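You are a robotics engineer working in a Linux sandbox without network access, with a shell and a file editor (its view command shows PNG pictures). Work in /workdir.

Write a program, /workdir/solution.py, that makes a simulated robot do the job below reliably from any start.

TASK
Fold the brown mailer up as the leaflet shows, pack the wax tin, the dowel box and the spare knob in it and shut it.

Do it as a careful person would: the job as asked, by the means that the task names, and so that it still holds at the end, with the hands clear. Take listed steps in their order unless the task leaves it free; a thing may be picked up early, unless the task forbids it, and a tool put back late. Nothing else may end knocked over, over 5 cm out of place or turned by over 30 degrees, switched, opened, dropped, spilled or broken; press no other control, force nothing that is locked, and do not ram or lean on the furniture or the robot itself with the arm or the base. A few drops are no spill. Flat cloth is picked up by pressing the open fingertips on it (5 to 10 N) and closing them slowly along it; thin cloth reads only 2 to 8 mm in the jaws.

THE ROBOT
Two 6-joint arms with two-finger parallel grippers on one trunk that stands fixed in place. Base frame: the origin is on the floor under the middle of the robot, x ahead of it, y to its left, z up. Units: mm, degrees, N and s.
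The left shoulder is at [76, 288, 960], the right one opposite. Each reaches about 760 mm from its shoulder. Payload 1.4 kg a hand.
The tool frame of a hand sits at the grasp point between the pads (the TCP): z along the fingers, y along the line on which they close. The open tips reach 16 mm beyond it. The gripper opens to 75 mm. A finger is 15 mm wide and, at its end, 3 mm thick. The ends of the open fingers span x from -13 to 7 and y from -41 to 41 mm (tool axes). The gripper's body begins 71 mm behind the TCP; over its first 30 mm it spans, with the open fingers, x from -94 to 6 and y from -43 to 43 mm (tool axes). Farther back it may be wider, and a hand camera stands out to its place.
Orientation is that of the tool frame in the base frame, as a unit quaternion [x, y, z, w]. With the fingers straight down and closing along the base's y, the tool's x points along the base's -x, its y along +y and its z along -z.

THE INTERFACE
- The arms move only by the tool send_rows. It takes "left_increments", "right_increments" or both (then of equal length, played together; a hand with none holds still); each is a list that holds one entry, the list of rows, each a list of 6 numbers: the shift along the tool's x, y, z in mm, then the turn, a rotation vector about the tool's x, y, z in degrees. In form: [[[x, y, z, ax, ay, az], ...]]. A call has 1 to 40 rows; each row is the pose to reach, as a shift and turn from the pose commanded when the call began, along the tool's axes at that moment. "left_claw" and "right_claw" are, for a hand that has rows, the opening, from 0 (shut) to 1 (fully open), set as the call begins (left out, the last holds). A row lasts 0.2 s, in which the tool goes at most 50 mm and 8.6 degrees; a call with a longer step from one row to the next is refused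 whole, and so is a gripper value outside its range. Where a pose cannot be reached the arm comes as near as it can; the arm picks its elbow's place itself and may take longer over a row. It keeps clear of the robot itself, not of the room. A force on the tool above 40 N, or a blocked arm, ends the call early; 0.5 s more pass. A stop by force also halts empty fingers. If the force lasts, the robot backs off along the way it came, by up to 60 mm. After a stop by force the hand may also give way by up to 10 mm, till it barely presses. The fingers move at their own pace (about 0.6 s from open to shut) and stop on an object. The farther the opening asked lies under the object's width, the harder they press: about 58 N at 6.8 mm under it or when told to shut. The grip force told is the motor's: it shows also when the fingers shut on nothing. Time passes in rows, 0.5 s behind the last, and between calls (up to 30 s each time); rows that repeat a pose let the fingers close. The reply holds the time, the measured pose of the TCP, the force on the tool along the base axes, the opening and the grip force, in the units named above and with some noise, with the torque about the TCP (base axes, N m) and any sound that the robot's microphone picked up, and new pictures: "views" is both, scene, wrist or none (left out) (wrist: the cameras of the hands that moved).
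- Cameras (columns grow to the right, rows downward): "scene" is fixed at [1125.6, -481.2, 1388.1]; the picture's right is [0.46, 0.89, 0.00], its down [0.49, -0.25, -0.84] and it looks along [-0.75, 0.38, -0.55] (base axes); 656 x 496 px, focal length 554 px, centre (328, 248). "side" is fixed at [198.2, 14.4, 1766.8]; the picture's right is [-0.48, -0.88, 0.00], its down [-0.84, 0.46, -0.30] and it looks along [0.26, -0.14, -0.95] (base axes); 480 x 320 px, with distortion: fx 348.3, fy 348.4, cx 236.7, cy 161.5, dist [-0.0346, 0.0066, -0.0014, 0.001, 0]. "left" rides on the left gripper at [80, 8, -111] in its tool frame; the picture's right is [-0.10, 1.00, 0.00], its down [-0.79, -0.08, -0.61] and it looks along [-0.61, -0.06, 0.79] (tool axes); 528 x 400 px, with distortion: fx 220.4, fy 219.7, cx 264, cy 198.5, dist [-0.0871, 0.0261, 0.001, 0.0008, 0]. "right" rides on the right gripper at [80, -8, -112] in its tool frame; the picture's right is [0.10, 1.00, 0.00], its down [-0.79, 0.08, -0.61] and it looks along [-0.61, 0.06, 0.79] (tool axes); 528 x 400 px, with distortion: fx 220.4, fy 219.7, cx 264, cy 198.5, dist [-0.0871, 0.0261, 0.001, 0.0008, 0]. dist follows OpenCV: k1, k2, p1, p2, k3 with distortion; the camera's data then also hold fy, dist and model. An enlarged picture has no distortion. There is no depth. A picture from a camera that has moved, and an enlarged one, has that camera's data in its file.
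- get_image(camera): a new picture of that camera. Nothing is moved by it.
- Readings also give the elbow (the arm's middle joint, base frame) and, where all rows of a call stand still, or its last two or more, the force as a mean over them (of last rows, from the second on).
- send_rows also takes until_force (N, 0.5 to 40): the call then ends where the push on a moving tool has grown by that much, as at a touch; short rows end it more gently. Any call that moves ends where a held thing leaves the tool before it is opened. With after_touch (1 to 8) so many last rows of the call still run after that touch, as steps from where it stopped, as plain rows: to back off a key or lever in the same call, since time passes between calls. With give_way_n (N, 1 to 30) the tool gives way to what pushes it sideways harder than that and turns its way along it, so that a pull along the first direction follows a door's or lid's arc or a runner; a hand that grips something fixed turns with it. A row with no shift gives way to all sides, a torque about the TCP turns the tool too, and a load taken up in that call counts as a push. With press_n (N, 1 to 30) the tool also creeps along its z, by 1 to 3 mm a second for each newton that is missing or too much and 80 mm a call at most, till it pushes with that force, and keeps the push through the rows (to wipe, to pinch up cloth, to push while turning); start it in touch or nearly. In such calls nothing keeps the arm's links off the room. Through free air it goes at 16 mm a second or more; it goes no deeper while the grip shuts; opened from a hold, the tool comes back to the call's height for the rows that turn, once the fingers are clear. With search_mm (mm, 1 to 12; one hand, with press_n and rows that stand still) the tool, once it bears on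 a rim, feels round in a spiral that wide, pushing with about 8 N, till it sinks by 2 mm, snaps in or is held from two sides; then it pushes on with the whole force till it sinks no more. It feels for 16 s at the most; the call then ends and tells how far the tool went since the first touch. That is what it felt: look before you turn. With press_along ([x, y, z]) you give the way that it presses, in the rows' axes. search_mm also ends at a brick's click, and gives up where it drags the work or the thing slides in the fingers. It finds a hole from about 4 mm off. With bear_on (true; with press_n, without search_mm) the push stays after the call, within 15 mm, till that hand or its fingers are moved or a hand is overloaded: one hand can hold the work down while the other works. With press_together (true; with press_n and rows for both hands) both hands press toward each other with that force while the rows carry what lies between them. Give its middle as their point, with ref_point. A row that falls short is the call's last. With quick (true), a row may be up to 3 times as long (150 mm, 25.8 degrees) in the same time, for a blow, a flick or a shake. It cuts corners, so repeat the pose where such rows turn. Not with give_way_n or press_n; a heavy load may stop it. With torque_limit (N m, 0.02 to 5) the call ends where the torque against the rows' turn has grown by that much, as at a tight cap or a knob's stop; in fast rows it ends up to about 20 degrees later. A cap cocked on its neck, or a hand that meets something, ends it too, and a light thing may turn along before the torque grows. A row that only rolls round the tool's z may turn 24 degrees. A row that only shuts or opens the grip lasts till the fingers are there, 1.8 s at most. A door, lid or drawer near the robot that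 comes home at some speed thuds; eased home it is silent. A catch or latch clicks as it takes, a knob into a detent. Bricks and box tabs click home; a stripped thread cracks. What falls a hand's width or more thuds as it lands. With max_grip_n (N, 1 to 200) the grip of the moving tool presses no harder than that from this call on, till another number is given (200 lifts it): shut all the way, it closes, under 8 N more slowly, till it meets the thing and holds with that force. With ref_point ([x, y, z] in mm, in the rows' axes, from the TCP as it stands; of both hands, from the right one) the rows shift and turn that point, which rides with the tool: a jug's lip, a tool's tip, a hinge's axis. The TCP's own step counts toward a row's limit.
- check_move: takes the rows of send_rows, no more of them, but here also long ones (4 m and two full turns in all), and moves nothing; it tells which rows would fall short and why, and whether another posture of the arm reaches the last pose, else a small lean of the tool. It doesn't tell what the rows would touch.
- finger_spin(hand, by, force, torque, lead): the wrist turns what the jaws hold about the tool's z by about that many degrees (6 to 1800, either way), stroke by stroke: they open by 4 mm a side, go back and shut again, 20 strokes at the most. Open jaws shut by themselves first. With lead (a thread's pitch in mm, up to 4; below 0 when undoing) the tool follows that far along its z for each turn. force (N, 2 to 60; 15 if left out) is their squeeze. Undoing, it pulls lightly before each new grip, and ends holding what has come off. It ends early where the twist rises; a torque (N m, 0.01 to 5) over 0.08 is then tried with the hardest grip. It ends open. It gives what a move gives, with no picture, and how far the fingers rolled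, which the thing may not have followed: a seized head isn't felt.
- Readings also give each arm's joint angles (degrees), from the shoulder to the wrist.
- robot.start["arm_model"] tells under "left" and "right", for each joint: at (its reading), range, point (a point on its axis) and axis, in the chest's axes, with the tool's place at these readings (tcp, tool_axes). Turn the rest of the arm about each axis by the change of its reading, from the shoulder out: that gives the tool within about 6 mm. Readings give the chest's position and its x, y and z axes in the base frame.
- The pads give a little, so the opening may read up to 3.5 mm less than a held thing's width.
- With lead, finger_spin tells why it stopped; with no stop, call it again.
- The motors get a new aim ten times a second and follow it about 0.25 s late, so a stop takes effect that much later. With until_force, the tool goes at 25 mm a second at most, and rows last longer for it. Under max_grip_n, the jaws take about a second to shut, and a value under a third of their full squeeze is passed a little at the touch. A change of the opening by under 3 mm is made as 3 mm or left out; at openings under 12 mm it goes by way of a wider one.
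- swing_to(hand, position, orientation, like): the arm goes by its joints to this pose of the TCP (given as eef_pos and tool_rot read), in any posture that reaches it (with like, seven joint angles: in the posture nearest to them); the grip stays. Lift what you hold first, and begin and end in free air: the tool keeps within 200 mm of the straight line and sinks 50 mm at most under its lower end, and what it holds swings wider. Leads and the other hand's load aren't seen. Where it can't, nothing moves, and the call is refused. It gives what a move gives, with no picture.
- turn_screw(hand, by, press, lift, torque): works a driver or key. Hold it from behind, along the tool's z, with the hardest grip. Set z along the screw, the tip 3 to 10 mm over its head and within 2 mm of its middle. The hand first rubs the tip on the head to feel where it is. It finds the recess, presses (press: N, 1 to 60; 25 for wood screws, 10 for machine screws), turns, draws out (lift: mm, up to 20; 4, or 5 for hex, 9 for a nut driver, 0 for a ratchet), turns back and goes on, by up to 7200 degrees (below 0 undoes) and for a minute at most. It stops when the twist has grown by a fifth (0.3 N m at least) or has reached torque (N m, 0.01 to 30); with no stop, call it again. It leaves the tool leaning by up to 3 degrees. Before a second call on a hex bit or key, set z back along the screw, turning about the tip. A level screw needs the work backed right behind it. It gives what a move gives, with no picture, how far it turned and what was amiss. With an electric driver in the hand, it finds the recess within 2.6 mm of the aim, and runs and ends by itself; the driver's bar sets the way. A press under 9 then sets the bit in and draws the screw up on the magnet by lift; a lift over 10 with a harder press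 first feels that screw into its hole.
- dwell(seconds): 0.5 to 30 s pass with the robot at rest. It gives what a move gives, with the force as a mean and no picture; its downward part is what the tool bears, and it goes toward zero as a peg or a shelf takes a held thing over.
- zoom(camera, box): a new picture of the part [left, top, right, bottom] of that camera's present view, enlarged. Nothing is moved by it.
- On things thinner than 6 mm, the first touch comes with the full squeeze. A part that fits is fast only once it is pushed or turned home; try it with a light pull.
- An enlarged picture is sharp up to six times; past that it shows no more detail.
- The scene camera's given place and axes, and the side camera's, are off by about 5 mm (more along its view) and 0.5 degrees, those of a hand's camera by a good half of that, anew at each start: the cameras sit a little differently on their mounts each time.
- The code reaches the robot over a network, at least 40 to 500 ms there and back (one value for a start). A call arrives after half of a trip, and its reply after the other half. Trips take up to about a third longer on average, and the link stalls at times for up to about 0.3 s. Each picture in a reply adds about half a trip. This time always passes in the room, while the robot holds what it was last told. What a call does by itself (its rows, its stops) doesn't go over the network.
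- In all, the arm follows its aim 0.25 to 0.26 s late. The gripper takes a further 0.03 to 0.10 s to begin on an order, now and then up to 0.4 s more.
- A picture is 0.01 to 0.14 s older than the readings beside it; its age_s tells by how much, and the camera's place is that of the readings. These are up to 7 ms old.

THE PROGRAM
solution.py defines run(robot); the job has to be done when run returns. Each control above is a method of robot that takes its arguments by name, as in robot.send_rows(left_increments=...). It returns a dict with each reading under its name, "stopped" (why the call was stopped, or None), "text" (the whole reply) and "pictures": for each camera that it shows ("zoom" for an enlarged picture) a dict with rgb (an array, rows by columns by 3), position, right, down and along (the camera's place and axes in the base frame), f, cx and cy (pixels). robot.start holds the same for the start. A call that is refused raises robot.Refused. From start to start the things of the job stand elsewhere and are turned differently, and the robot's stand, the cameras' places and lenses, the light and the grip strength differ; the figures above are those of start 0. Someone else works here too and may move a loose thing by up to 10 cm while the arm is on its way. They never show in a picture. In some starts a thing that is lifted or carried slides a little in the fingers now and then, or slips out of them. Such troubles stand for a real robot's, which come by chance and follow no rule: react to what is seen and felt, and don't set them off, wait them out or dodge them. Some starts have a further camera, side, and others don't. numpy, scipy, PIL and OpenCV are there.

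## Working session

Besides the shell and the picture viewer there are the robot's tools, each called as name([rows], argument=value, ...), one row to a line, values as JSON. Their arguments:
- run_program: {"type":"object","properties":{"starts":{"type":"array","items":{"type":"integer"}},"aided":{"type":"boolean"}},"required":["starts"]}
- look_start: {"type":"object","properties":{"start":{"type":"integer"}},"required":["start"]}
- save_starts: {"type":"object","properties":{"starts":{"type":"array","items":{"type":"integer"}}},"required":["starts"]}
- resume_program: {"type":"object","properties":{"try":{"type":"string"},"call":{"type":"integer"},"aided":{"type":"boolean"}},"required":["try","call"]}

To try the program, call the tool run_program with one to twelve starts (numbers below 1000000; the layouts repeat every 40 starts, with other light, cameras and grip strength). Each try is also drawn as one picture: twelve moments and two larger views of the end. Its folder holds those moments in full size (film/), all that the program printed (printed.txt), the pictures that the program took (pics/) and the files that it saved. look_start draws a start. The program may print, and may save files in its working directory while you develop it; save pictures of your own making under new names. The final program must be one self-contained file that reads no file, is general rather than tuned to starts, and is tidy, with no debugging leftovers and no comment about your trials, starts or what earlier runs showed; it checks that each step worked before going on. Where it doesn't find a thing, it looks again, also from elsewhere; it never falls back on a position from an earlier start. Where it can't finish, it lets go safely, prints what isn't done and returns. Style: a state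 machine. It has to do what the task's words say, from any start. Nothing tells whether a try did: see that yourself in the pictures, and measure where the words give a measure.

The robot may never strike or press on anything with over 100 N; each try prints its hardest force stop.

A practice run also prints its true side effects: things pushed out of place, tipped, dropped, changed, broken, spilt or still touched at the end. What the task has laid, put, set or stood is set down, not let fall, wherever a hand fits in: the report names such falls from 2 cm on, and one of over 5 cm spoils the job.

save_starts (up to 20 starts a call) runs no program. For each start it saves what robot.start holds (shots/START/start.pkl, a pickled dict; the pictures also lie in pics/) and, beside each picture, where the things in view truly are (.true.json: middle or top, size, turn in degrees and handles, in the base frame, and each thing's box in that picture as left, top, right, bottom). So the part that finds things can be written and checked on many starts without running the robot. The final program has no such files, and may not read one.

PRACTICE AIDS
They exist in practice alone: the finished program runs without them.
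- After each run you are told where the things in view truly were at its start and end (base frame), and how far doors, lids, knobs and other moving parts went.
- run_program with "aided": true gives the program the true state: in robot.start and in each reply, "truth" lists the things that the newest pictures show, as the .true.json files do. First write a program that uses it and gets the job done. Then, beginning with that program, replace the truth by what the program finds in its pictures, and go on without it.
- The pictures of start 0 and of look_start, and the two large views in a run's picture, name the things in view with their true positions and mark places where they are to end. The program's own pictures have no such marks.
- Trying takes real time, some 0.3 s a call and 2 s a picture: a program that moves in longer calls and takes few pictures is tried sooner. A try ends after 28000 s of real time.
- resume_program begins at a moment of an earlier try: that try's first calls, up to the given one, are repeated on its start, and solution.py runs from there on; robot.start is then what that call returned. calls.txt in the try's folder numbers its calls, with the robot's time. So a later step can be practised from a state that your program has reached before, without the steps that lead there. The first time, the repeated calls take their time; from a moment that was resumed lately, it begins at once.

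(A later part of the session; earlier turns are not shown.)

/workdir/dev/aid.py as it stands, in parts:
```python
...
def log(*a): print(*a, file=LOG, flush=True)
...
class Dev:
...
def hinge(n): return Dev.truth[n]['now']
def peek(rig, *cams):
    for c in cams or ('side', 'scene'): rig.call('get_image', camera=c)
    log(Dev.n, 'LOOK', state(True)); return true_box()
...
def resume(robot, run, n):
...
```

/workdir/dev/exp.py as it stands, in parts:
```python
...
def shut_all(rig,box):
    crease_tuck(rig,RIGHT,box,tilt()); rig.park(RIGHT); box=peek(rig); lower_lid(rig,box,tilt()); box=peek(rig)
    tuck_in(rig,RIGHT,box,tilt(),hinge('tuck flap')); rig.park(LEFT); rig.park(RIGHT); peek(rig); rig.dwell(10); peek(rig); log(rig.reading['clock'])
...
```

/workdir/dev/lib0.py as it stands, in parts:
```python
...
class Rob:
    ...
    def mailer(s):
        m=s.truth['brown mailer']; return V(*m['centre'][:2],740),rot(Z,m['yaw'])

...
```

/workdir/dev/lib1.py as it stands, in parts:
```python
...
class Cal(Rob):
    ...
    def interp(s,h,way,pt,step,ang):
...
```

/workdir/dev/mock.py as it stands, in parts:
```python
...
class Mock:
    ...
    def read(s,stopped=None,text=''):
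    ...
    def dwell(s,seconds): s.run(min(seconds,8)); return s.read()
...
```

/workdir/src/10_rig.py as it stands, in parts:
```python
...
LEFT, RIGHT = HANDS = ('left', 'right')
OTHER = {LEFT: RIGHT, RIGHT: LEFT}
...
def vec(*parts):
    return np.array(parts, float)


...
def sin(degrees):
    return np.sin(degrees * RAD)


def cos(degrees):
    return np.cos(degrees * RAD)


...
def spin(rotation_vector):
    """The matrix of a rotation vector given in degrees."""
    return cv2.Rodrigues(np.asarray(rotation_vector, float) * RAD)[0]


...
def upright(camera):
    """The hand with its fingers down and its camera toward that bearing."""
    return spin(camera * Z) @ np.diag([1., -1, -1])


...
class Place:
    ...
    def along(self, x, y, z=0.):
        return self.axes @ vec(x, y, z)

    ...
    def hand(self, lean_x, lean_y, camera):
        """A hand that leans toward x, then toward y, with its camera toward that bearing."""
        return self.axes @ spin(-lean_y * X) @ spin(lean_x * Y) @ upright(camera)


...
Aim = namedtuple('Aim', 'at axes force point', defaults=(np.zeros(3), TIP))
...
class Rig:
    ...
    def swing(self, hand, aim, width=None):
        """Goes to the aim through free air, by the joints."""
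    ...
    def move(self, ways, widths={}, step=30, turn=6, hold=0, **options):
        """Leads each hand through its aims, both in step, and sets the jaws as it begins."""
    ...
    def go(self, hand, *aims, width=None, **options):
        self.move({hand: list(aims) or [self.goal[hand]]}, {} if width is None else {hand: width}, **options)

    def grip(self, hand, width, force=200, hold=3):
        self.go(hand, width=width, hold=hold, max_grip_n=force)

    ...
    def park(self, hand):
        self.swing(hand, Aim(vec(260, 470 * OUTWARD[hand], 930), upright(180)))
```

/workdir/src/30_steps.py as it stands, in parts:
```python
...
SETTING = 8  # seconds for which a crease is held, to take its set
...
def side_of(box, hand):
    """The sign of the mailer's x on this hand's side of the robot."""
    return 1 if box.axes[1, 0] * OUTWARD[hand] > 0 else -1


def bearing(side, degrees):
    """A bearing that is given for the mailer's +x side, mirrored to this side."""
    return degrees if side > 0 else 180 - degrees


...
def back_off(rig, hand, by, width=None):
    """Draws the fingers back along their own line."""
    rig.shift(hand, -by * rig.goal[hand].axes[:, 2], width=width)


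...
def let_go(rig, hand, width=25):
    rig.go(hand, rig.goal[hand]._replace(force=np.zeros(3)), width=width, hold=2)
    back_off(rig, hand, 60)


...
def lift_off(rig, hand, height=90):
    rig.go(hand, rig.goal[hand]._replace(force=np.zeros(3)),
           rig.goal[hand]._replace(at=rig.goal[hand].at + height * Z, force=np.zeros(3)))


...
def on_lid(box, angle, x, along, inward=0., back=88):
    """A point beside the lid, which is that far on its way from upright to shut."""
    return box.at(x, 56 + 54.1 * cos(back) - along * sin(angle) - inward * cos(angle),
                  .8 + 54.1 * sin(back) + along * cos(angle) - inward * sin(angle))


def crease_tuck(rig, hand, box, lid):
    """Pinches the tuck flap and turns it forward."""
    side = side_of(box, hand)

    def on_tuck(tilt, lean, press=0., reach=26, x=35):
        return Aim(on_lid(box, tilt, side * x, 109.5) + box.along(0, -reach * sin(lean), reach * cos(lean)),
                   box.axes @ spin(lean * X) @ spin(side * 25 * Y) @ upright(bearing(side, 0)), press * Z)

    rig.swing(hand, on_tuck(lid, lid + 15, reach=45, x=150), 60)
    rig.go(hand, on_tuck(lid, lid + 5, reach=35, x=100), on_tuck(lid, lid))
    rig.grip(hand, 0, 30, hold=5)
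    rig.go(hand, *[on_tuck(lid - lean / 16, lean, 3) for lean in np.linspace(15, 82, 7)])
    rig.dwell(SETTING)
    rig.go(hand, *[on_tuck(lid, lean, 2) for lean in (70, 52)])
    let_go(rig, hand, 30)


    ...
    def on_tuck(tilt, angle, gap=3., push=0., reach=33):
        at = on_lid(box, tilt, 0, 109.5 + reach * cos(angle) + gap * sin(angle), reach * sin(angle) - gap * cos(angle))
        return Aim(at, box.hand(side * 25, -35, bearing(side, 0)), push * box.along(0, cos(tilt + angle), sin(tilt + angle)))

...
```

```bash
cd /workdir; cat dev/aid.py dev/exp.py dev/mk.sh dev/last.sh; cat dev/mk.py dev/m7.py dev/m9.py
```

```text
# ================= dev overlay
import sys, pickle, os
np.set_printoptions(precision=1, suppress=True, linewidth=220)
MOCK = 'mujoco' in sys.modules
LOG = sys.stdout if MOCK else open('log.txt', 'w')
def log(*a): print(*a, file=LOG, flush=True)
SHORT = lambda n: ''.join(w[0] for w in n.split()) if ' ' in n else n
class Dev:
    n = 0; truth = {}; saved = {}; quiet = False; extra = {}; side = True; said = {}
_call, _play = Rig.call, Rig.play
def take(r):
    for t in r.get('truth') or []: Dev.truth[t['name'].replace('brown mailer ', '')] = dict(t, n=Dev.n)
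def call(s, control, **k):
    r = _call(s, control, **k); Dev.n += 1; take(r)
    if control == 'send_rows':
        x = [l for l in r['text'].split('\n') if l and not l.startswith(('left_', 'right_', 'chest', 'clock', 'left joints', 'right joints', 'stops so', 'stopped'))]
        if x or r['stopped']: log('   text', r['stopped'] or '', *x)
    save(s); return r
def save(s):
    if MOCK: return
    Dev.saved[Dev.n] = pickle.dumps((s.sent, {h: tuple(g) for h, g in s.goal.items()}, {k: v for k, v in s.reading.items() if k not in ('pictures', 'text', 'truth')}, Dev.truth, {h: a.errors for h, a in s.arms.items()}, Dev.extra))
    with open('state.pkl', 'ab') as f: pickle.dump((Dev.n, Dev.saved[Dev.n]), f)
def state(full=False):
    m = Dev.truth.get('brown mailer'); out = '%d,%d,%d,%d' % (*m['centre'], m['yaw']) if m else ''
    for n, t in Dev.truth.items():
        if 'now' in t and (abs(t['now']-Dev.said.get(n, 0)) > 1.5 or full and abs(t['now']) > 1.5):
            out += ' %s%s%.0f' % (SHORT(n), '=' if t['n'] == Dev.n else '~', t['now']); Dev.said[n] = t['now']
    return out
def play(s, rows, o):
    f = sys._getframe(1); last = ''
    while f.f_code.co_name in ('pl', 'move', 'go', 'grip', 'shift', 'swing', 'park', 'press_down', 'lift_off', 'back_off', 'let_go', 'take_front'): last = f.f_code.co_name; f = f.f_back
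    tag = '%s.%s' % (f.f_code.co_name[:10], last)
    try: _play(s, rows, o)
    finally:
        if not MOCK and Dev.side and last not in ('swing', 'park'): [s.call('get_image', camera=c) for c in (Dev.side if isinstance(Dev.side, str) else 'side').split()]
        if not Dev.quiet and last not in ('swing', 'park'):
            log(Dev.n, tag, *['%s w%.0f e%s F%s' % (h[0], s.width(h), (s.here(h, s.goal[h].point).at-s.goal[h].at).round().astype(int), s.force(h).round().astype(int)) for h in rows], state())
            if MOCK: s.robot.snap('%d %s' % (Dev.n, tag))
Rig.call, Rig.play = call, play
def true_box(): m = Dev.truth['brown mailer']; return Place(*m['centre'][:2], m['yaw'])
def hinge(n): return Dev.truth[n]['now']
def peek(rig, *cams):
    for c in cams or ('side', 'scene'): rig.call('get_image', camera=c)
    log(Dev.n, 'LOOK', state(True)); return true_box()
def zoom(rig, P, w, cam='scene'):
    if MOCK: return
    p = rig.call('get_image', camera=cam)['pictures'][cam]; d = P-p['position']; z = d@p['along']; H, W = p['rgb'].shape[:2]
    u = p['f']*d@p['right']/z+p['cx']; v = p['f']*d@p['down']/z+p['cy']; h = w*p['f']/z/2
    rig.call('zoom', camera=cam, box=[int(max(0, u-h)), int(max(0, v-.75*h)), int(min(W, u+h)), int(min(H, v+.75*h))])
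def begin(robot, start=None):
    take(robot.start); rig = Rig(robot)
    if start is not None:
        for h, e in pickle.load(open(f'/workdir/dev/theta{start}.pkl', 'rb')).items(): rig.arms[h].errors = e
    return rig
def resume(robot, run, n):
    with open(f'/workdir/runs/{run}/state.pkl', 'rb') as f:
        while True:
            try: k, b = pickle.load(f)
            except EOFError: break
            if k == n: got = b
    sent, goal, reading, Dev.truth, errors, Dev.extra = pickle.loads(got); Dev.n = n
    if 'left_eef_pos' not in robot.start: robot.start.update(reading)
    robot.start['arm_model'] = pickle.load(open('/workdir/shots/%d/start.pkl' % (int(run.split('start')[1]) % 40), 'rb'))['arm_model']
    rig = Rig(robot); take(robot.start); rig.sent, rig.goal = sent, {h: Aim(*g) for h, g in goal.items()}
    for h in errors: rig.arms[h].errors = errors[h]
    return rig
def guard(f):
    def g(robot):
        try: f(robot)
        except Exception as e:
            import traceback; log(''.join('%s:%d ' % (t.name, t.lineno) for t in traceback.extract_tb(e.__traceback__)), repr(e))
    return g
def bottom(s='right'):
    a,b,c=[hinge(s+' '+n) for n in ('outer wall','wall top','inner wall')]; r=np.radians([a,a+b,a+b+c]); L=vec(54.1,4.8,53.1)
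    return '%.1f %.1f %.1f bottom %.2f %.2f'%(a,b,c,95.7+L@np.cos(r),L@np.sin(r))
def tilt(): return hinge('back wall')+hinge('lid')-90
def pack_all(rig):
    T=Dev.truth
    pick_up(rig,RIGHT,DOWELS,T[DOWELS]['centre'],T[DOWELS]['yaw']+90,0); ACROSS[DOWELS]=60; set_down(rig,RIGHT,DOWELS,vec(420,-330,740),-90,0); ACROSS[DOWELS]=38; rig.park(RIGHT)
    for n in BERTHS:
        box=peek(rig); at=vec(*T[n]['centre']); hand=LEFT if at[1]>0 else RIGHT; x,y,lean=BERTHS[n]
        cams=(T[n]['yaw'],T[n]['yaw']+180) if n==DOWELS else range(0,360,20)
        cam=max(cams,key=lambda c: min(30,rig.reaches(hand,[Aim(vec(*at[:2],z),leaning(c,lean)) for z in (746,826)]))-abs(wrap(c-180))/20-200*(at[0]+175*cos(c)<185))
        pick_up(rig,hand,n,at,cam,lean); set_down(rig,hand,n,box.at(x,y,1.6),box.yaw-90,lean)
        if not MOCK: rig.call('get_image',camera=hand)
        rig.shift(hand,vec(0,150*OUTWARD[hand],0)); rig.park(hand)
    box=peek(rig); log([box.local(vec(*Dev.truth[n]['centre'])) for n in BERTHS],rig.reading['clock']); return box
def shut_all(rig,box):
    crease_tuck(rig,RIGHT,box,tilt()); rig.park(RIGHT); box=peek(rig); lower_lid(rig,box,tilt()); box=peek(rig)
    tuck_in(rig,RIGHT,box,tilt(),hinge('tuck flap')); rig.park(LEFT); rig.park(RIGHT); peek(rig); rig.dwell(10); peek(rig); log(rig.reading['clock'])
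def run(robot):
    rig=resume(robot,'050_start9',299); Dev.side=False; Dev.quiet=False
    box=pack_all(rig); Dev.side='scene side'; shut_all(rig,box)
cd /workdir; (cat src/*.py dev/aid.py dev/exp.py; echo "run=guard(run)") > solution.py; mkdir -p dev/old; cp dev/exp.py dev/old/exp_$(ls -d runs/* | sort -V | tail -1 | cut -c6-8)_next.py
#!/bin/bash
cd /workdir; d=$(ls -d runs/* | sort -V | tail -1); echo $d; cat $d/log.txt; python3 dev/mont.py  dev/v.png ${1:-3} ${2:-0.7} $(ls $d/pics/*${3:-zoom}.png 2>/dev/null| grep -v /000) 2>/dev/null
"""from mk import * : mock + sources + overlay; stage(name, f) runs f from the saved previous stage"""
import sys,glob,pickle; sys.path.insert(0,'/workdir/dev')
from mock import Mock
exec(compile(''.join(open(f).read() for f in sorted(glob.glob('/workdir/src/*.py'))+['/workdir/dev/aid.py']),'all','exec'))
def keep(rig,name): pickle.dump((rig.robot.state(),rig.sent,{h:tuple(g) for h,g in rig.goal.items()}),open(f'/workdir/dev/st_{name}.pkl','wb'))
def load(name,**k):
    robot=Mock(**k); b,sent,goal=pickle.load(open(f'/workdir/dev/st_{name}.pkl','rb')); robot.restore(b); rig=begin(robot); rig.sent=sent; rig.goal={h:Aim(*g) for h,g in goal.items()}; state(); return rig
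class Dry(Rig):
    """collects aims only"""
    def __init__(s):
        st=pickle.load(open('/workdir/shots/9/start.pkl','rb')); s.arms={h:Arm(st['arm_model'][h],vec(0,0,960)) for h in HANDS}; s.goal={}; s.aims={h:[] for h in HANDS}
    def move(s,ways,widths={},**k):
        for h,w in ways.items(): s.aims[h]+=w; s.goal[h]=w[-1]
    def swing(s,h,a,w=0): s.move({h:[a]})
    def park(s,h): pass
    def width(s,h): return 60
    def here(s,h,point=TIP): g=s.goal[h]; return Aim(g.at+g.axes@(point-g.point),g.axes,point=point)
def margins(f,box):
    d=Dry(); f(d,box); out=[]
    for h in HANDS:
        m=[(d.reaches(h,[a]),i) for i,a in enumerate(d.aims[h])] or [(99,0)]; out.append('%3.0f@%-2d'%min(m))
    return ' '.join(out)
from m5 import *
exec(open('exp.py').read())
robot,rig=made(**eval('dict(%s)'%' '.join(sys.argv[1:]))); state()
try: shut_all(rig,peek(rig))
finally: robot.snap(); robot.show(((-70,25),),5,frames=robot.film[-20:],scale=.8,W=310,H=250)
from mk import *
exec(open('exp.py').read())
robot=Mock((395,-1,-94),edge=160,bend={'front wall':88,'back wall':88,**{f'{a} {b} ear':90 for a in HANDS for b in ('front','back')}},latched=HANDS,items={'wax tin':(451,451,0),'dowel box':(268,-310,-151),'spare knob':(378,-451,0)})
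rig=begin(robot); state(); Dev.quiet=True
try: box=pack_all(rig); shut_all(rig,box)
finally: robot.snap()
```

```bash
cd /workdir; cat dev/mock.py
```

```text
"""Local physics mock-up (dev only) with the robot's API."""
import numpy as np, mujoco, pickle, cv2
from scipy.spatial.transform import Rotation as Ro
from scipy.spatial import ConvexHull
_src=open('/workdir/dev/lib0.py').read().replace("LOG=open('log.txt','w')",''); _g={}; exec(_src,_g); Kin,V,rot,unit=_g['Kin'],_g['V'],_g['rot'],_g['unit']
def arc(cx,cy,r,a0,a1,n=4): return [(cx+r*np.cos(a),cy+r*np.sin(a)) for a in np.radians(np.linspace(a0,a1,n))]
def rect(x0,x1,y0,y1): return [(x0,y0),(x1,y0),(x1,y1),(x0,y1)]
def sym(p): return p+[(-x,y) for x,y in p[::-1]]
PAN={'base':(None,None,None,rect(-95.7,95.7,-56,56),0),
 'front wall':('base',(0,-56),(-1,0),rect(-93.4,93.4,-109.3,-56),187),
 'back wall':('base',(0,56),(1,0),rect(-93.4,93.4,56,110.1),187),
 'lid':('back wall',(0,110.1),(1,0),rect(-87.4,87.4,110.1,219.6),175),
 'tuck flap':('lid',(0,219.6),(1,0),sym([(83.3,219.6)]+arc(61.3,247.2,22,0,90)),167)}
for n,s in (('right',1),('left',-1)):
    f=lambda P: [(s*x,y) for x,y in P]; ax=(0,-s)
    ear=[(93.4,57.7),(143,57.7),(145.5,60.5),(145.5,92),(120,106),(93.4,108.5)]
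    PAN[n+' front ear']=('front wall',(s*93.4,-83),ax,f([(x,-y) for x,y in ear]),51)
    PAN[n+' back ear']=('back wall',(s*93.4,83),ax,f(ear),51)
    PAN[n+' lid wing']=('lid',(s*87.4,165),ax,f([(87.4,216),(133.4,200),(133.4,165),(130,152),(122,139),(112,125.5),(100,115.5),(87.4,111)]),104)
    PAN[n+' outer wall']=('base',(s*95.7,0),ax,f(rect(95.7,149.8,-56,56)),112)
    PAN[n+' wall top']=(n+' outer wall',(s*149.8,0),ax,f(rect(149.8,154.6,-54,54)),110)
    PAN[n+' inner wall']=(n+' wall top',(s*154.6,0),ax,f([(154.6,-53.5),(207.5,-51),(207.5,51),(154.6,53.5)]),107)
def fmt(a,k=1e-3): return ' '.join('%.6g'%(v*k) for v in np.ravel(a))
class Refused(Exception): pass
class Mock:
    Refused=Refused
    def __init__(s,pose=(350,0,-90),edge=200,bend={},items={},lo=-100,hi=178,stiff=.7,mu=.55,latched=(),rho=5e-7,fmu=.4,kg=.012):
        st=pickle.load(open('/workdir/shots/9/start.pkl','rb')); s.am=st['arm_model']
        s.kin={h:Kin(s.am[h],V(0,0,960)) for h in ('left','right')}
        meshes=[]; s.shape={}
        def mesh(name,pts,rgb,extra=''):
            meshes.append(f'<mesh name="{name}" vertex="{fmt(pts)}"/>'); s.shape[name]=(np.array(pts,float),rgb)
            return f'<geom name="{name}" type="mesh" mesh="{name}" {extra}/>'
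        def box(x0,x1,y0,y1,z0,z1): return [(x,y,z) for x in (x0,x1) for y in (y0,y1) for z in (z0,z1)]
        def cyl(a,b,r):
            a,b=np.array(a,float),np.array(b,float); d=unit(b-a); u=unit(np.cross(d,[.3,.5,.8])); v=np.cross(d,u)
            return [c+r*(u*np.cos(t)+v*np.sin(t)) for c in (a,b) for t in np.arange(10)*np.pi/5]
        def panel(n):
            par,o,ax,poly,L=PAN[n]; id=n.replace(' ','_'); area=ConvexHull(poly).volume
            g=mesh(id,[(x,y,z) for x,y in poly for z in (-.8,.8)],(90,140,190),f'mass="{area*rho+1e-4}" friction="{mu}" contype="1" conaffinity="15" solref="0.004 1"')
            j='<freejoint name="box"/>' if par is None else f'<joint name="{id}" pos="{fmt((*o,0))}" axis="{ax[0]} {ax[1]} 0" range="{lo} {hi}" stiffness="{stiff*L*1e-3}" damping="{L*1.5e-5}" frictionloss="{stiff*L*1e-3*.145}" solreffriction="0.002 1" solimpfriction="0.999 0.9999 0.001" armature="2e-5" solreflimit="0.004 1"/>'
            pos=f'pos="{fmt((pose[0],pose[1],740.8))}" euler="0 0 {pose[2]}"' if par is None else ''
            return f'<body name="{id}" {pos}>{j}{g}'+''.join(panel(c) for c in PAN if PAN[c][0]==n)+'</body>'
        arms='';act='';eq=''
        for h,ct,ca in (('left',2,13),('right',4,11)):
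            K=s.kin[h]; T=lambda P: np.array(P,float)@K.R.T+K.tcp; c=f'contype="{ct}" conaffinity="{ca}" mass="0" friction="0.7" solref="0.004 1"'; col=(70,70,70) if h=='left' else (100,80,70)
            P=K.pt; W=T([(-44,0,-166)])[0]; x=''
            geo=['',mesh(h+'1',cyl(P[1],P[2],36),(200,200,200),c),mesh(h+'2',cyl(P[2],P[3],34),(200,200,200),c),
                 mesh(h+'3',cyl(P[3]-34*K.ax[3],P[3]+34*K.ax[3],34),col,c)+mesh(h+'3b',cyl(P[4],P[4]-K.ax[5]*0+ (P[3]-P[4])*.5,32),col,c),
                 mesh(h+'4',cyl(W+K.ax[4]*98,W-K.ax[4]*30,31),col,c),
                 mesh(h+'body',T(box(-95,7,-44,44,-95,-60)),col,c)+mesh(h+'rail',T(box(-94,6,-40,40,-60,-54)+box(-66,6,-20,20,-54,-42)),col,c)+mesh(h+'cyl',T(cyl((-44,0,-101),(-44,0,-170),29)),col,c)
                 +mesh(h+'stalk',T(box(-20,80,-6,6,-128,-116)),col,c)+mesh(h+'cam',T(box(72,104,-20 if h=='right' else -8,8 if h=='right' else 20,-136,-102)),col,c)]
            for sg,fn in ((1,'a'),(-1,'b')):
                def sec(z,x0,t): return [(x,sg*y,z) for x in (x0,6) for y in (0,t)]
                cf=c.replace('solref="0.004 1"','solref="0.006 1"')
                lowf=cf.replace('0.7',str(fmu))+' priority="1"'
                geo[5]+=f'<body gravcomp="1"><inertial pos="{fmt(K.tcp)}" mass="0.05" diaginertia="1e-4 1e-4 1e-4"/><joint name="{h}{fn}" type="slide" axis="{fmt(sg*K.R[:,1],1)}" range="0 0.0375" damping="20" armature="0.1"/>'\
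                  +mesh(h+fn+'0',T(np.array(sec(16,-6,2.3)+sec(-15,-33,6.8))+(0,sg*.2,0)),col,lowf)+mesh(h+fn+'1',T(np.array(sec(-15,-33,6.8)+sec(-42,-62,17)+sec(-60,-62,22))+(0,sg*.2,0)),col,lowf)+mesh(h+'p'+fn+'0',T([(x,sg*y,z) for x,z in ((-5.5,15.5),(5.5,15.5),(5.5,-15),(-32,-15)) for y in (0,1.5)]),col,cf.replace('0.7','1.1'))+'</body>'
            for k in range(6):
                m=(.5,1.2,1,.4,.3,.6)[k]; cm=(P[0],(P[1]+P[2])/2,(P[2]+P[3])/2,P[3],P[4],T([(-44,0,-100)])[0])[k]
                x+=f'<body gravcomp="1"><inertial pos="{fmt(cm)}" mass="{m}" diaginertia="0.002 0.002 0.002"/><joint name="{h}{k}" pos="{fmt(P[k])}" axis="{fmt(K.ax[k],1)}" armature="{.05 if k<3 else .003}" damping="{(30,30,25,.7,.7,.5)[k]}" frictionloss="{.4 if k<3 else .02}"/>'+geo[k]
                act+=f'<position name="{h}{k}" joint="{h}{k}" kp="{_g["KP"][k]}"/>'
            arms+=x+'</body>'*6
            act+=f'<position name="{h}g" joint="{h}a" kp="34000" forcelimited="true" forcerange="-116 116"/>'; eq+=f'<joint joint1="{h}a" joint2="{h}b" solref="0.003 1"/>'
        it=''
        for n,(x,y,yaw) in items.items():
            pts={'wax tin':cyl((0,0,-10),(0,0,10),26),'dowel box':box(-30,30,-19,19,-10,10),'spare knob':cyl((0,0,-11),(0,0,11),17)}[n]
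            it+=f'<body name="{n}" pos="{fmt((x,y,751.5))}" euler="0 0 {yaw}"><freejoint/>'+mesh(n,pts,(80,200,80),'mass="%g" friction="0.5" contype="1" conaffinity="15"'%kg)+'</body>'
        beam=mesh('beam',box(-80,166,-435,435,800,861),(40,40,40),'contype="8" conaffinity="0"')
        card=panel('base')
        xml=f'''<mujoco><option timestep="0.001" integrator="implicitfast" cone="elliptic" impratio="10"><flag multiccd="enable"/></option><default><geom solimp="0.95 0.99 0.001"/></default><asset>{"".join(meshes)}</asset><worldbody>
        <geom name="table" type="box" pos="{fmt((edge+500,0,715))}" size="0.5 0.8 0.025" friction="{mu}" contype="8" conaffinity="0" solref="0.004 1"/>{beam}{card}{arms}{it}</worldbody><actuator>{act}</actuator><equality>{eq}</equality></mujoco>'''
        m=s.m=mujoco.MjModel.from_xml_string(xml); d=s.d=mujoco.MjData(m); s.edge=edge; s.items=list(items)
        s.hn=[n for n in PAN if n!='base']; s.hq=np.array([m.joint(n.replace(' ','_')).qposadr[0] for n in s.hn]); s.peak=np.zeros((3,len(s.hn)))
        for n,a in bend.items(): i=s.hn.index(n); d.qpos[s.hq[i]]=np.radians(a); s.peak[0,i]=(a-8.3)/.55+24; s.peak[2,i]=a-8.3
        s.fixed=[s.hn.index(f'{a} {b}') for a in latched for b in ('outer wall','wall top','inner wall')]
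        for i in s.fixed: d.qpos[s.hq[i]]=np.pi/2; j=m.joint(s.hn[i].replace(' ','_')); j.stiffness=4; m.dof_damping[j.dofadr]=.02
        s.jq={h:np.array([m.joint(h+str(k)).qposadr[0] for k in range(6)]) for h in s.kin}; s.ac={h:np.array([m.actuator(h+str(k)).id for k in range(6)]) for h in s.kin}
        s.cmd={};s.aim={};s.claw={};s.gw={}
        for h,y in (('left',480),('right',-480)):
            p,R=V(260,y,914),np.diag([-1.,1,-1]); q=s.kin[h].ik(p,R)[0]; s.cmd[h]=(p,R); s.aim[h]=q
            d.qpos[s.jq[h]]=d.ctrl[s.ac[h]]=q-s.kin[h].at; s.claw[h]=s.gw[h]=.0375
            for f in 'ab': d.qpos[m.joint(h+f).qposadr[0]]=.0375
        s.warn=set(); s.film=[]; s.run(.3); s.start=s.read(); s.start['arm_model']=s.am; s.every=None
    def q(s,h): return s.d.qpos[s.jq[h]]+s.kin[h].at
    def wrench(s,h):
        J=s.kin[h].fk(s.q(h))[2].copy(); J[:3]/=1000
        return np.linalg.solve(J.T,s.d.qfrc_constraint[[s.m.joint(h+str(k)).dofadr[0] for k in range(6)]])
    def run(s,T,to={}):
        m,d=s.m,s.d; n=int(round(T/.005)); a0={h:s.aim[h].copy() for h in to}
        for i in range(n):
            for h in to: d.ctrl[s.ac[h]]=a0[h]+(to[h]-a0[h])*(i+1)/n-s.kin[h].at
            for h in s.kin:
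                s.gw[h]+=np.clip(s.claw[h]-s.gw[h],-.0003,.0003); d.ctrl[m.actuator(h+'g').id]=s.gw[h]
            a=np.degrees(d.qpos[s.hq]); s.peak[0]=np.maximum(s.peak[0],a); s.peak[1]+=(1-s.peak[1])*.001*(a>s.peak[0]-4)*(a>30); E=np.maximum(24,(.45-.07*s.peak[1])*s.peak[0]+13.2-1.6*s.peak[1])
            s.peak[2]=np.clip(s.peak[2],a-E,a+27+.2*np.abs(s.peak[2])); s.peak[2,s.fixed]=90; m.qpos_spring[s.hq]=np.radians(s.peak[2])
            mujoco.mj_step(m,d,5)
        s.aim.update(to)
            a,b=sorted((m.geom(c.geom1).name,m.geom(c.geom2).name))
            rob=[x for x in (a,b) if x.startswith(('left','right')) and '_' not in x]
            if rob and not(len(rob)==1 and rob[0][-2:] in('a0','b0','a1','b1')): s.warn.add(a+'|'+b)
        if not hasattr(s,'pairs'):
            gl=lambda h:[m.geom(n).id for n in s.shape if n.startswith(h) and '_' not in n and n[len(h):]!='1']
            s.pairs=[(a,b) for a in gl('left') for b in gl('right')]+[(a,m.geom('beam').id) for a in gl('left')+gl('right')]; s.near=(99,'')
        for a,b in s.pairs:
            if np.linalg.norm(d.geom_xpos[a]-d.geom_xpos[b])<m.geom_rbound[a]+m.geom_rbound[b]+.025:
                g=1000*mujoco.mj_geomDistance(m,d,a,b,.025,None)
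                if g<24 and g!=0: s.near=min(s.near,(g,m.geom(a).name+'|'+m.geom(b).name))
        if getattr(s,'every',None) and d.time-s.tl>=s.every: s.snap('%.1f'%d.time); s.tl=d.time
    def read(s,stopped=None,text=''):
        d=s.d; r=dict(stopped=stopped,text=text,clock=d.time,pictures={}); r['chest position']=[0,0,960]
        for h,K in s.kin.items():
            q=s.q(h); p,R=K.fk(q)[:2]; w=s.wrench(h)
            r.update({h+'_eef_pos':list(p),h+'_tool_rot':list(Ro.from_matrix(R).as_quat()),h+'_force':list(w[:3]),h+'_moment':list(w[3:]),h+'_joint angles':list(np.degrees(np.insert(q,2,0))),
              h+'_gripper_width':round(2000*d.qpos[s.m.joint(h+'a').qposadr[0]],1),h+'_grip_force':round(-d.actuator_force[s.m.actuator(h+'g').id]/2,1)})
        b=d.body('base'); R=b.xmat.reshape(3,3)
        r['truth']=[dict(name='brown mailer',centre=list(b.xpos*1000),yaw=np.degrees(np.arctan2(R[1,0],R[0,0])),tilt=np.degrees(np.arccos(min(1,R[2,2]))),R=R.copy())]+[dict(name='brown mailer '+n,now=np.degrees(d.qpos[i])) for n,i in zip(s.hn,s.hq)]
        for n in s.items: b=d.body(n); r['truth'].append(dict(name=n,centre=list(b.xpos*1000),yaw=np.degrees(np.arctan2(b.xmat[3],b.xmat[0]))))
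        if s.warn: r['text']+='\ntouch '+' '.join(sorted(s.warn)); s.warn=set()
        if s.near[0]<24: r['text']+='\nnear %.0f %s'%s.near; s.near=(99,'')
        return r
    def send_rows(s,**k):
        hs=[h for h in s.kin if h+'_increments' in k]; c0=dict(s.cmd); text=''
        for h in hs:
            if k.get(h+'_claw') is not None: s.claw[h]=k[h+'_claw']*.0375
            if 'max_grip_n' in k: s.m.actuator_forcerange[s.m.actuator(h+'g').id]=(-2*min(58,k['max_grip_n']),116)
        for i in range(len(k[hs[0]+'_increments'][0])):
            to={}
            for h in hs:
                row=np.array(k[h+'_increments'][0][i]); p,R=c0[h]; P=(p+R@row[:3],R@Ro.from_rotvec(row[3:],degrees=True).as_matrix())
                if np.linalg.norm(P[0]-s.cmd[h][0])>50.01 or np.degrees(Ro.from_matrix(P[1].T@s.cmd[h][1]).magnitude())>8.61: raise Refused('row steps too far')
                q,mg=s.kin[h].ik(*P,s.aim[h])
                if mg<0: return s.read(None,f'{h} hand out of reach {np.degrees(q).round()} {mg:.0f}')
                to[h]=q; s.cmd[h]=P
            s.run(.2,to)
            for h in hs:
                if np.linalg.norm(s.wrench(h)[:3])>40:
                    for g in hs: s.cmd[g]=s.kin[g].fk(s.q(g))[:2]
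                    s.run(.5,{g:s.q(g) for g in hs}); return s.read('force')
        s.run(.4); return s.read()
    def swing_to(s,hand,position,orientation,like=None):
        P=(np.array(position),Ro.from_quat(orientation).as_matrix()); q,mg=s.kin[hand].ik(*P)
        if mg<0: raise Refused(f'no way {np.degrees(q).round()}')
        q0=s.aim[hand].copy()
        for i in range(6): s.run(.2,{hand:q0+(q-q0)*(i+1)/6})
        s.cmd[hand]=P; s.run(.4); return s.read()
    def dwell(s,seconds): s.run(min(seconds,8)); return s.read()
    def get_image(s,camera): return s.read()
    def state(s): return pickle.dumps((s.d.qpos.copy(),s.d.ctrl.copy(),s.peak,s.cmd,s.aim,s.claw,s.gw,s.m.actuator_forcerange.copy()))
    def restore(s,b):
        s.d.qpos[:],s.d.ctrl[:],s.peak,s.cmd,s.aim,s.claw,s.gw,s.m.actuator_forcerange[:]=pickle.loads(b); s.d.qvel[:]=0; s.run(.05); s.start=dict(s.read(),arm_model=s.am)
    def snap(s,tag=''):
        d=s.d; s.film.append((tag,{n:(d.body(s.m.geom(n).bodyid[0]).xpos*1000,d.body(s.m.geom(n).bodyid[0]).xmat.reshape(3,3).copy()) for n in s.shape}))
    def draw(s,fr,az,el,W=420,H=330,scale=.95):
        tag,poses=fr; c,B=poses['base']; yaw=np.degrees(np.arctan2(B[1,0],B[0,0])); Rz=rot([0,0,1],yaw+az)
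        right=Rz@V(1,0,0); fw=Rz@rot([1,0,0],-el)@V(0,1,0); up=np.cross(right,fw); c=V(c[0],c[1],815)
        img=np.full((H,W,3),235,np.uint8); zb=np.full((H,W),1e9,np.float32); L=unit(-fw+up*.6+right*.3)
        if not hasattr(s,'hull'): s.hull={n:ConvexHull(p) for n,(p,_) in s.shape.items()}
        for n,(pts,col) in s.shape.items():
            if n=='beam' or n[-1] in '12' and n[-2] not in 'ab': continue
            hd=[h for h in ('left','right') if n.startswith(h) and '_' not in n]
            if hd and np.linalg.norm((poses[hd[0]+'body'][1]@s.shape[hd[0]+'body'][0].mean(0)+poses[hd[0]+'body'][0]-c)[:2])>370: continue
            p,R=poses[n]; P=pts@R.T+p-c; uv=np.c_[W/2+P@right*scale,H/2-P@up*scale]; z=P@fw; hu=s.hull[n]
            for t,e in zip(hu.simplices,hu.equations):
                N=R@e[:3]
                if N@fw>-1e-3: continue
                x0,y0=np.maximum(np.floor(uv[t].min(0)),0).astype(int); x1,y1=np.minimum(np.ceil(uv[t].max(0))+1,(W,H)).astype(int)
                if x1<=x0 or y1<=y0: continue
                mk=np.zeros((y1-y0,x1-x0),np.uint8); cv2.fillConvexPoly(mk,np.round((uv[t]-(x0,y0))*16).astype(np.int32),1,shift=4)
                gx,gy=np.meshgrid(np.arange(x0,x1),np.arange(y0,y1))
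                zz=np.clip(z[t[0]]-((gx-uv[t[0],0])*(N@right)-(gy-uv[t[0],1])*(N@up))/scale/(N@fw),z[t].min(),z[t].max())
                ok=(mk>0)&(zz<zb[y0:y1,x0:x1]); zb[y0:y1,x0:x1][ok]=zz[ok]
                k=(.55+.6*max(0,N@L))*(1 if n not in [x.replace(' ','_') for x in PAN] else 1-.1*(list(s.shape).index(n)%3))
                img[y0:y1,x0:x1][ok]=np.clip(np.array(col)*k,0,255)
        g=np.minimum(zb,2000); edge=(np.abs(cv2.Laplacian(g,cv2.CV_32F))>6); img[edge]=img[edge]//2
        cv2.putText(img,str(tag),(3,12),0,.45,(0,0,200),1); return img
    def show(s,views=((0,30),),cols=4,out='/workdir/dev/v.png',frames=None,**k):
        from mont import mont
        mont([s.draw(f,*v,**k) for f in (frames or s.film) for v in views],out,cols)
def lib(robot):
    import sys
    g={}; exec(_src.replace('file=LOG,','')+open('/workdir/dev/lib1.py').read(),g)
    g['Cal'].save=lambda s:None; g['Cal'].zoom=lambda s,*a:None
    def begin(robot,start=None):
        r=g['Cal'](robot); r.th={h:np.zeros(24) for h in r.kin}; return r
    g['begin']=begin; return g
```

```bash
cd /workdir; cat dev/m5.py
python3 - <<'E'
s=open('src/30_steps.py').read()
i=s.index('def crease_tuck')
s=s[:i]+'''def on_tuck(box, hand, tilt, lean, press=0., reach=26, x=30):
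    """The hand astride the tuck flap, which leans forward by that much."""
    side = side_of(box, hand)
    return Aim(on_lid(box, tilt, side * x, 109.5) + box.along(0, -reach * sin(lean), reach * cos(lean)),
               box.axes @ spin(lean * X) @ spin(side * 28 * Y) @ upright(bearing(side, 0)), press * Z)


def take_tuck(rig, hand, box, lid):
    """Pinches the tuck flap and holds the mailer down by it, with the lid upright."""
    rig.swing(hand, on_tuck(box, hand, lid, lid + 15, reach=45, x=150), 60)
    rig.go(hand, on_tuck(box, hand, lid, lid + 5, reach=35, x=100), on_tuck(box, hand, lid, lid))
    rig.grip(hand, 0)
    rig.go(hand, on_tuck(box, hand, 0, 0, 6))


def leave_tuck(rig, hand, box):
    rig.go(hand, on_tuck(box, hand, 0, 0), width=40, hold=2)
    rig.go(hand, on_tuck(box, hand, 0, 5, reach=35, x=100), on_tuck(box, hand, 0, 15, reach=45, x=170))


def fold_wing(rig, hand, box, peak=156):
    """Pushes the wing on this hand's side well round, so that it springs back to square."""
    side = side_of(box, hand)

    def behind(angle, reach=33, gap=3, push=0.):
        at = on_lid(box, 0, side * (87.4 + reach * cos(angle) + gap * sin(angle)), 68,
                    reach * sin(angle) - gap * cos(angle))
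        heading = np.interp(angle, (60, 150), (0, 30))
        return Aim(at, box.axes @ spin(-side * heading * Z) @ spin(side * 60 * Y) @ upright(bearing(side, 0)),
                   push * box.along(side * sin(angle), cos(angle)))

    rig.swing(hand, behind(0, 95, 22), 0)
    rig.go(hand, behind(0, 33, 22), *[behind(angle, push=2.5) for angle in np.linspace(10, peak, 10)], step=15)
    rig.dwell(SETTING)
    rig.go(hand, *[behind(angle) for angle in (130, 110, 90, 70)], behind(70, 33, 60))


def crease_tuck(rig, hand, box):
    """Turns the held tuck flap forward, and then the lid a little."""
    rig.go(hand, *[on_tuck(box, hand, -lean / 16, lean, 4) for lean in np.linspace(15, 82, 7)])
    rig.dwell(SETTING)
    rig.go(hand, *[on_tuck(box, hand, tilt, lean, 3) for tilt, lean in ((5, 70), (20, 72), (35, 78), (15, 66))])
    let_go(rig, hand, 30)


def tuck_in(rig, hand, box, lid, tuck):
    """One fingertip draws the lid down by its flap and turns that in, while the other backs the mailer."""
    side, helper = side_of(box, hand), OTHER[hand]

    def on_flap(tilt, angle, gap=3., push=0., reach=31):
        at = on_lid(box, tilt, 0, 109.5 + reach * cos(angle) + gap * sin(angle), reach * sin(angle) - gap * cos(angle))
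        return Aim(at, box.hand(side * 25, -35, bearing(side, 0)),
                   push * box.along(0, cos(tilt + angle), sin(tilt + angle)))

    def backing(x, y, z, force=np.zeros(3)):
        return Aim(box.at(-side * x, y, z), box.hand(-side * 30, 0, bearing(-side, 0)), force)

    first = on_flap(lid, tuck, 25)
    rig.swing(hand, first._replace(at=first.at + box.along(side * 170, 0, 10)), 0)
    rig.go(hand, first, on_flap(lid, tuck), *[on_flap(tilt, tuck + 8 * tilt / 50) for tilt in np.linspace(lid + 8, 48, 4)],
           step=15)
    rig.swing(helper, backing(140, 80, 110), 0)
    rig.go(helper, backing(20, 75, 70), backing(0, 68, 42), backing(0, 58, 42))
    way = (48, 70, 1.5), (48, 85, 2.5), (48, 100, 3.5), (51, 113, 4), (58, 113, 4), (65, 113, 4), (72, 113, 4)
    for part in (way[:2], way[2:4], way[4:]):
        rig.move({hand: [on_flap(tilt, angle, push=push) for tilt, angle, push in part],
                  helper: [backing(0, 58, 42, -on_flap(tilt, angle, push=push).force * vec(1, 1, 0))
                           for tilt, angle, push in part]}, step=8, hold=1)
    rig.go(hand, on_flap(72, 100, 15))
    back_off(rig, hand, 70)
    rig.go(helper, backing(0, 66, 42), backing(0, 66, 110), backing(0, -35, 110), backing(0, -35, 85),
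           backing(0, -38, 58), backing(0, -38, 56, 12 * Z), step=15, hold=3)
    lift_off(rig, helper)
'''
open('src/30_steps.py','w').write(s)
s=open('dev/exp.py').read()
i=s.index('def shut_all')
s=s[:i]+'''def shut_all(rig,box):
    take_tuck(rig,LEFT,box,tilt()); fold_wing(rig,RIGHT,box); leave_tuck(rig,LEFT,box); box=peek(rig)
    take_tuck(rig,RIGHT,box,tilt()); fold_wing(rig,LEFT,box); rig.park(LEFT); peek(rig); crease_tuck(rig,RIGHT,box); rig.park(RIGHT); box=peek(rig)
    tuck_in(rig,RIGHT,box,tilt(),hinge('tuck flap')); rig.park(LEFT); rig.park(RIGHT); peek(rig); rig.dwell(10); peek(rig); log(rig.reading['clock'])
def run(robot):
    rig=resume(robot,'051_start9',349); Dev.side='scene side'; Dev.quiet=False
    shut_all(rig,peek(rig))
'''
open('dev/exp.py','w').write(s)
E
cd dev; time python3 m7.py
```

```text
from mk import *
def made(**k):
    b=Place(395,0,-90); it={n:(*b.at(x,-3)[:2],0) for n,x in (('wax tin',-48),('dowel box',7),('spare knob',54))}
    robot=Mock((395,0,-90),edge=160,bend={'front wall':88,'back wall':86,**{f'{a} {b} ear':90 for a in HANDS for b in ('front','back')}},latched=HANDS,items=it,**k)
    return robot,begin(robot)
if __name__=='__main__':
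  robot,rig=made(); state()
  try:
    box=peek(rig); crease_wings(rig,box,hinge('back wall')+hinge('lid')-90); rig.park(LEFT); rig.park(RIGHT)
    box=peek(rig); crease_tuck(rig,RIGHT,box,hinge('back wall')+hinge('lid')-90); rig.park(RIGHT); box=peek(rig); keep(rig,'flaps')
    lower_lid(rig,box,hinge('back wall')+hinge('lid')-90,{h:hinge(h+' lid wing') for h in HANDS}); box=peek(rig)
    tuck_in(rig,RIGHT,box,hinge('back wall')+hinge('lid')-90,hinge('tuck flap')); rig.dwell(3); peek(rig); log(robot.d.time)
  finally: robot.snap(); robot.show(((-60,20),),5,frames=robot.film[-25:],scale=.7,W=310,H=250)
2 LOOK 395,0,740,-89 fw=88 bw=85 rfe=90 rbe=90 row=90 rwt=90 riw=90 lfe=90 lbe=90 low=90 lwt=90 liw=90
4 take_tuck.go l w60 e[0 0 0] F[-6  3 -3] 395,0,740,-90
5 take_tuck.grip l w1 e[1 0 0] F[0 0 0] 394,0,740,-90 lid=2
6 take_tuck.go l w1 e[ 1  0 -1] F[ 2 -1  6] 394,0,740,-89 lid=8
8 fold_wing.go r w-0 e[ 3 -3  0] F[-3 -4  1] 396,5,742,-88 bw=82 lid=11 rlw=139
10 fold_wing.go r w0 e[0 0 0] F[-3  2  0] 398,7,740,-89 bw=85 tf=-6 rlw=76
11 leave_tuck.go l w40 e[0 0 0] F[0 0 0] 398,7,740,-89 lid=8
12 leave_tuck.go l w40 e[0 0 0] F[ 2 -1  1] 398,7,740,-89
14 LOOK 398,7,740,-89 fw=87 bw=85 lid=8 tf=-6 rfe=90 rbe=90 rlw=76 row=90 rwt=90 riw=90 lfe=90 lbe=90 low=90 lwt=90 liw=90
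16 take_tuck.go r w60 e[0 0 0] F[-3 -2 -1] 398,7,740,-89
17 take_tuck.grip r w1 e[1 0 0] F[0 0 0] 398,7,740,-89 tf=-1
18 take_tuck.go r w1 e[0 0 0] F[-2 -1  5] 398,7,740,-89
20 fold_wing.go l w-0 e[3 3 0] F[-3  4  1] 400,2,742,-90 bw=82 lid=11 llw=139
22 fold_wing.go l w0 e[0 0 0] F[-3 -2  0] 401,0,740,-90 bw=84 tf=-6 llw=77
25 LOOK 401,0,740,-89 fw=86 bw=85 lid=10 tf=-6 rfe=89 rbe=89 rlw=75 row=90 rwt=90 riw=90 lfe=89 lbe=89 llw=76 low=90 lwt=90 liw=90
26 crease_tuc.go r w1 e[ 1 -3 -2] F[ 0 -1  5] 404,3,743,-89 bw=82 lid=17 tf=76
   text force touch beam|right4 near -0 right4|beam
28 crease_tuc.go r w1 e[0 0 0] F[ 5  3 -8] 401,28,757,-87 bw=89 lid=21 tf=51 rlw=71 llw=72Traceback (most recent call last):
  File "/workdir/dev/m7.py", line 4, in <module>
    try: shut_all(rig,peek(rig))
         ~~~~~~~~^^^^^^^^^^^^^^^
  File "<string>", line 14, in shut_all
  File "all", line 657, in crease_tuck
  File "all", line 282, in go
  File "all", line 255, in move
  File "all", line 723, in play
  File "all", line 279, in play
mk.Trouble: a move was stopped (force)

real	0m25.533s
user	0m25.521s
sys	0m0.088s
```

```bash
cd /workdir; python3 - <<'E'
s=open('src/30_steps.py').read()
s=s.replace("((5, 70), (20, 72), (35, 78), (15, 66))","((0, 65), (12, 55), (30, 58), (12, 60))")
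s=s.replace("""    rig.go(hand, behind(0, 33, 22), *[behind(angle, push=2.5) for angle in np.linspace(10, peak, 10)], step=15)
""","""    held = rig.goal[helper]
    way = [behind(angle, push=min(4.5, 1 + angle / 35)) for angle in np.linspace(10, peak, 10)]
    rig.go(hand, behind(0, 33, 22))
    rig.move({hand: way, helper: [held._replace(force=held.force - aim.force) for aim in way]}, step=15)
""").replace("""    rig.go(hand, *[behind(angle) for angle in (130, 110, 90, 70)], behind(70, 33, 60))
""","""    rig.move({hand: [behind(angle) for angle in (130, 110, 90, 70)] + [behind(70, 33, 60)], helper: [held]})
""").replace('''springs back to square."""
    side = side_of(box, hand)''','''springs back to square."""
    side, helper = side_of(box, hand), OTHER[hand]''').replace("peak=156","peak=160").replace("rig.go(hand, on_tuck(box, hand, 0, 0, 6))","rig.go(hand, on_tuck(box, hand, 0, 0, 8))")
open('src/30_steps.py','w').write(s)
E
cd dev; time python3 m7.py | tail -n +4 | cut -c1-200
```

```text
6 take_tuck.go l w1 e[ 0  0 -1] F[ 2 -1  6] 394,0,740,-89 bw=82 lid=11 tf=-3
8 fold_wing.go r w0 e[0 0 0] F[ 3 -1  0] 395,1,740,-89 lid=13 tf=-5
9 fold_wing.move r w-0 e[ 1 -1  0] F[-4 -2  0] l w2 e[-9  5 -6] F[3 0 2] 403,1,740,-86 bw=84 lid=16 tf=-12 rlw=157
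11 fold_wing.move r w0 e[0 0 0] F[-3  2  0] l w1 e[-4  9 -7] F[0 0 1] 409,8,740,-89 bw=87 lid=14 rlw=92
12 leave_tuck.go l w40 e[0 0 0] F[0 0 0] 409,8,740,-89 lid=9 tf=-8
13 leave_tuck.go l w40 e[0 0 0] F[ 2 -1  1] 409,8,740,-89
15 LOOK 409,8,740,-89 fw=87 bw=86 lid=9 tf=-8 rfe=90 rbe=90 rlw=92 row=90 rwt=90 riw=90 lfe=90 lbe=90 low=90 lwt=90 liw=90
17 take_tuck.go r w60 e[0 0 0] F[-3 -2 -1] 409,8,740,-89
18 take_tuck.grip r w1 e[1 0 0] F[0 0 0] 409,8,740,-89 tf=-0
19 take_tuck.go r w1 e[ 1 -1 -1] F[-3 -1  7] 409,7,740,-89 bw=82 lid=11 tf=-2
21 fold_wing.go l w0 e[0 0 0] F[3 1 0] 409,7,740,-89 lid=13 tf=-5
22 fold_wing.move l w-0 e[1 1 0] F[-5  2  0] r w2 e[-8 -4 -5] F[3 0 2] 413,7,741,-92 lid=17 tf=-11 llw=158
24 fold_wing.move l w0 e[0 0 0] F[-3 -2  0] r w1 e[-4 -6 -6] F[0 0 2] 409,2,740,-89 lid=13 tf=-6 llw=93
27 LOOK 409,1,740,-89 fw=86 bw=83 lid=12 tf=-6 rfe=89 rbe=89 rlw=91 row=90 rwt=90 riw=90 lfe=89 lbe=89 llw=93 low=90 lwt=90 liw=90
28 crease_tuc.go r w1 e[ 1 -3 -2] F[ 0 -2  5] 411,4,743,-89 lid=15 tf=78
30 crease_tuc.go r w1 e[-4 -3 -9] F[-2 -1  2] 412,4,740,-88 bw=85 lid=26 tf=37
31 crease_tuc.let_go r w30 e[0 0 0] F[0 0 0] 412,4,740,-88 lid=16
32 crease_tuc.let_go r w30 e[0 0 0] F[ 3  1 -1] 412,4,740,-88 lid=14
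35 LOOK 412,4,740,-88 fw=85 bw=86 lid=14 tf=37 rfe=89 rbe=89 rlw=91 row=90 rwt=90 riw=90 lfe=89 lbe=89 llw=92 low=90 lwt=90 liw=90
37 tuck_in.go r w-0 e[2 1 2] F[ 1 -1  2] 412,4,740,-88 bw=91 lid=49
39 tuck_in.go l w-0 e[2 0 0] F[ 4 -1  0] 411,4,740,-88
40 tuck_in.move r w-0 e[ 1 -1  1] F[-2  0  2] l w-0 e[1 0 0] F[2 0 1] 410,4,740,-87 lid=61
41 tuck_in.move r w-0 e[10  1  9] F[-1  0  1] l w-0 e[-18   3  -2] F[1 0 0] 392,5,740,-84 lid=55
42 tuck_in.move r w-0 e[16  5 15] F[ 0 -1  2] l w-0 e[-19   3  -2] F[1 0 0] 392,5,740,-84 lid=77
   text  near 24 right4|beam
43 tuck_in.go r w-0 e[4 2 3] F[2 1 0] 391,5,740,-84 lid=86
44 tuck_in.back_off r w-0 e[1 1 0] F[ 2  1 -1] 390,5,740,-84 lid=57
45 tuck_in.go l w-0 e[-1 -2  2] F[ 0  1 17] 390,5,740,-84 fw=84 lid=89 tf=6
46 tuck_in.lift_off l w0 e[0 0 0] F[ 0  0 -1] 390,5,740,-84 lid=61 tf=27
50 LOOK 390,5,740,-84 fw=84 bw=91 lid=56 tf=29 rfe=89 rbe=89 rlw=90 row=90 rwt=90 riw=90 lfe=89 lbe=89 llw=92 low=90 lwt=90 liw=90
53 LOOK 390,5,740,-84 fw=84 bw=91 lid=56 tf=29 rfe=89 rbe=89 rlw=90 row=90 rwt=90 riw=90 lfe=89 lbe=89 llw=91 low=90 lwt=90 liw=90
119.7000000002075
real	0m33.957s
user	0m34.087s
sys	0m0.067s
```

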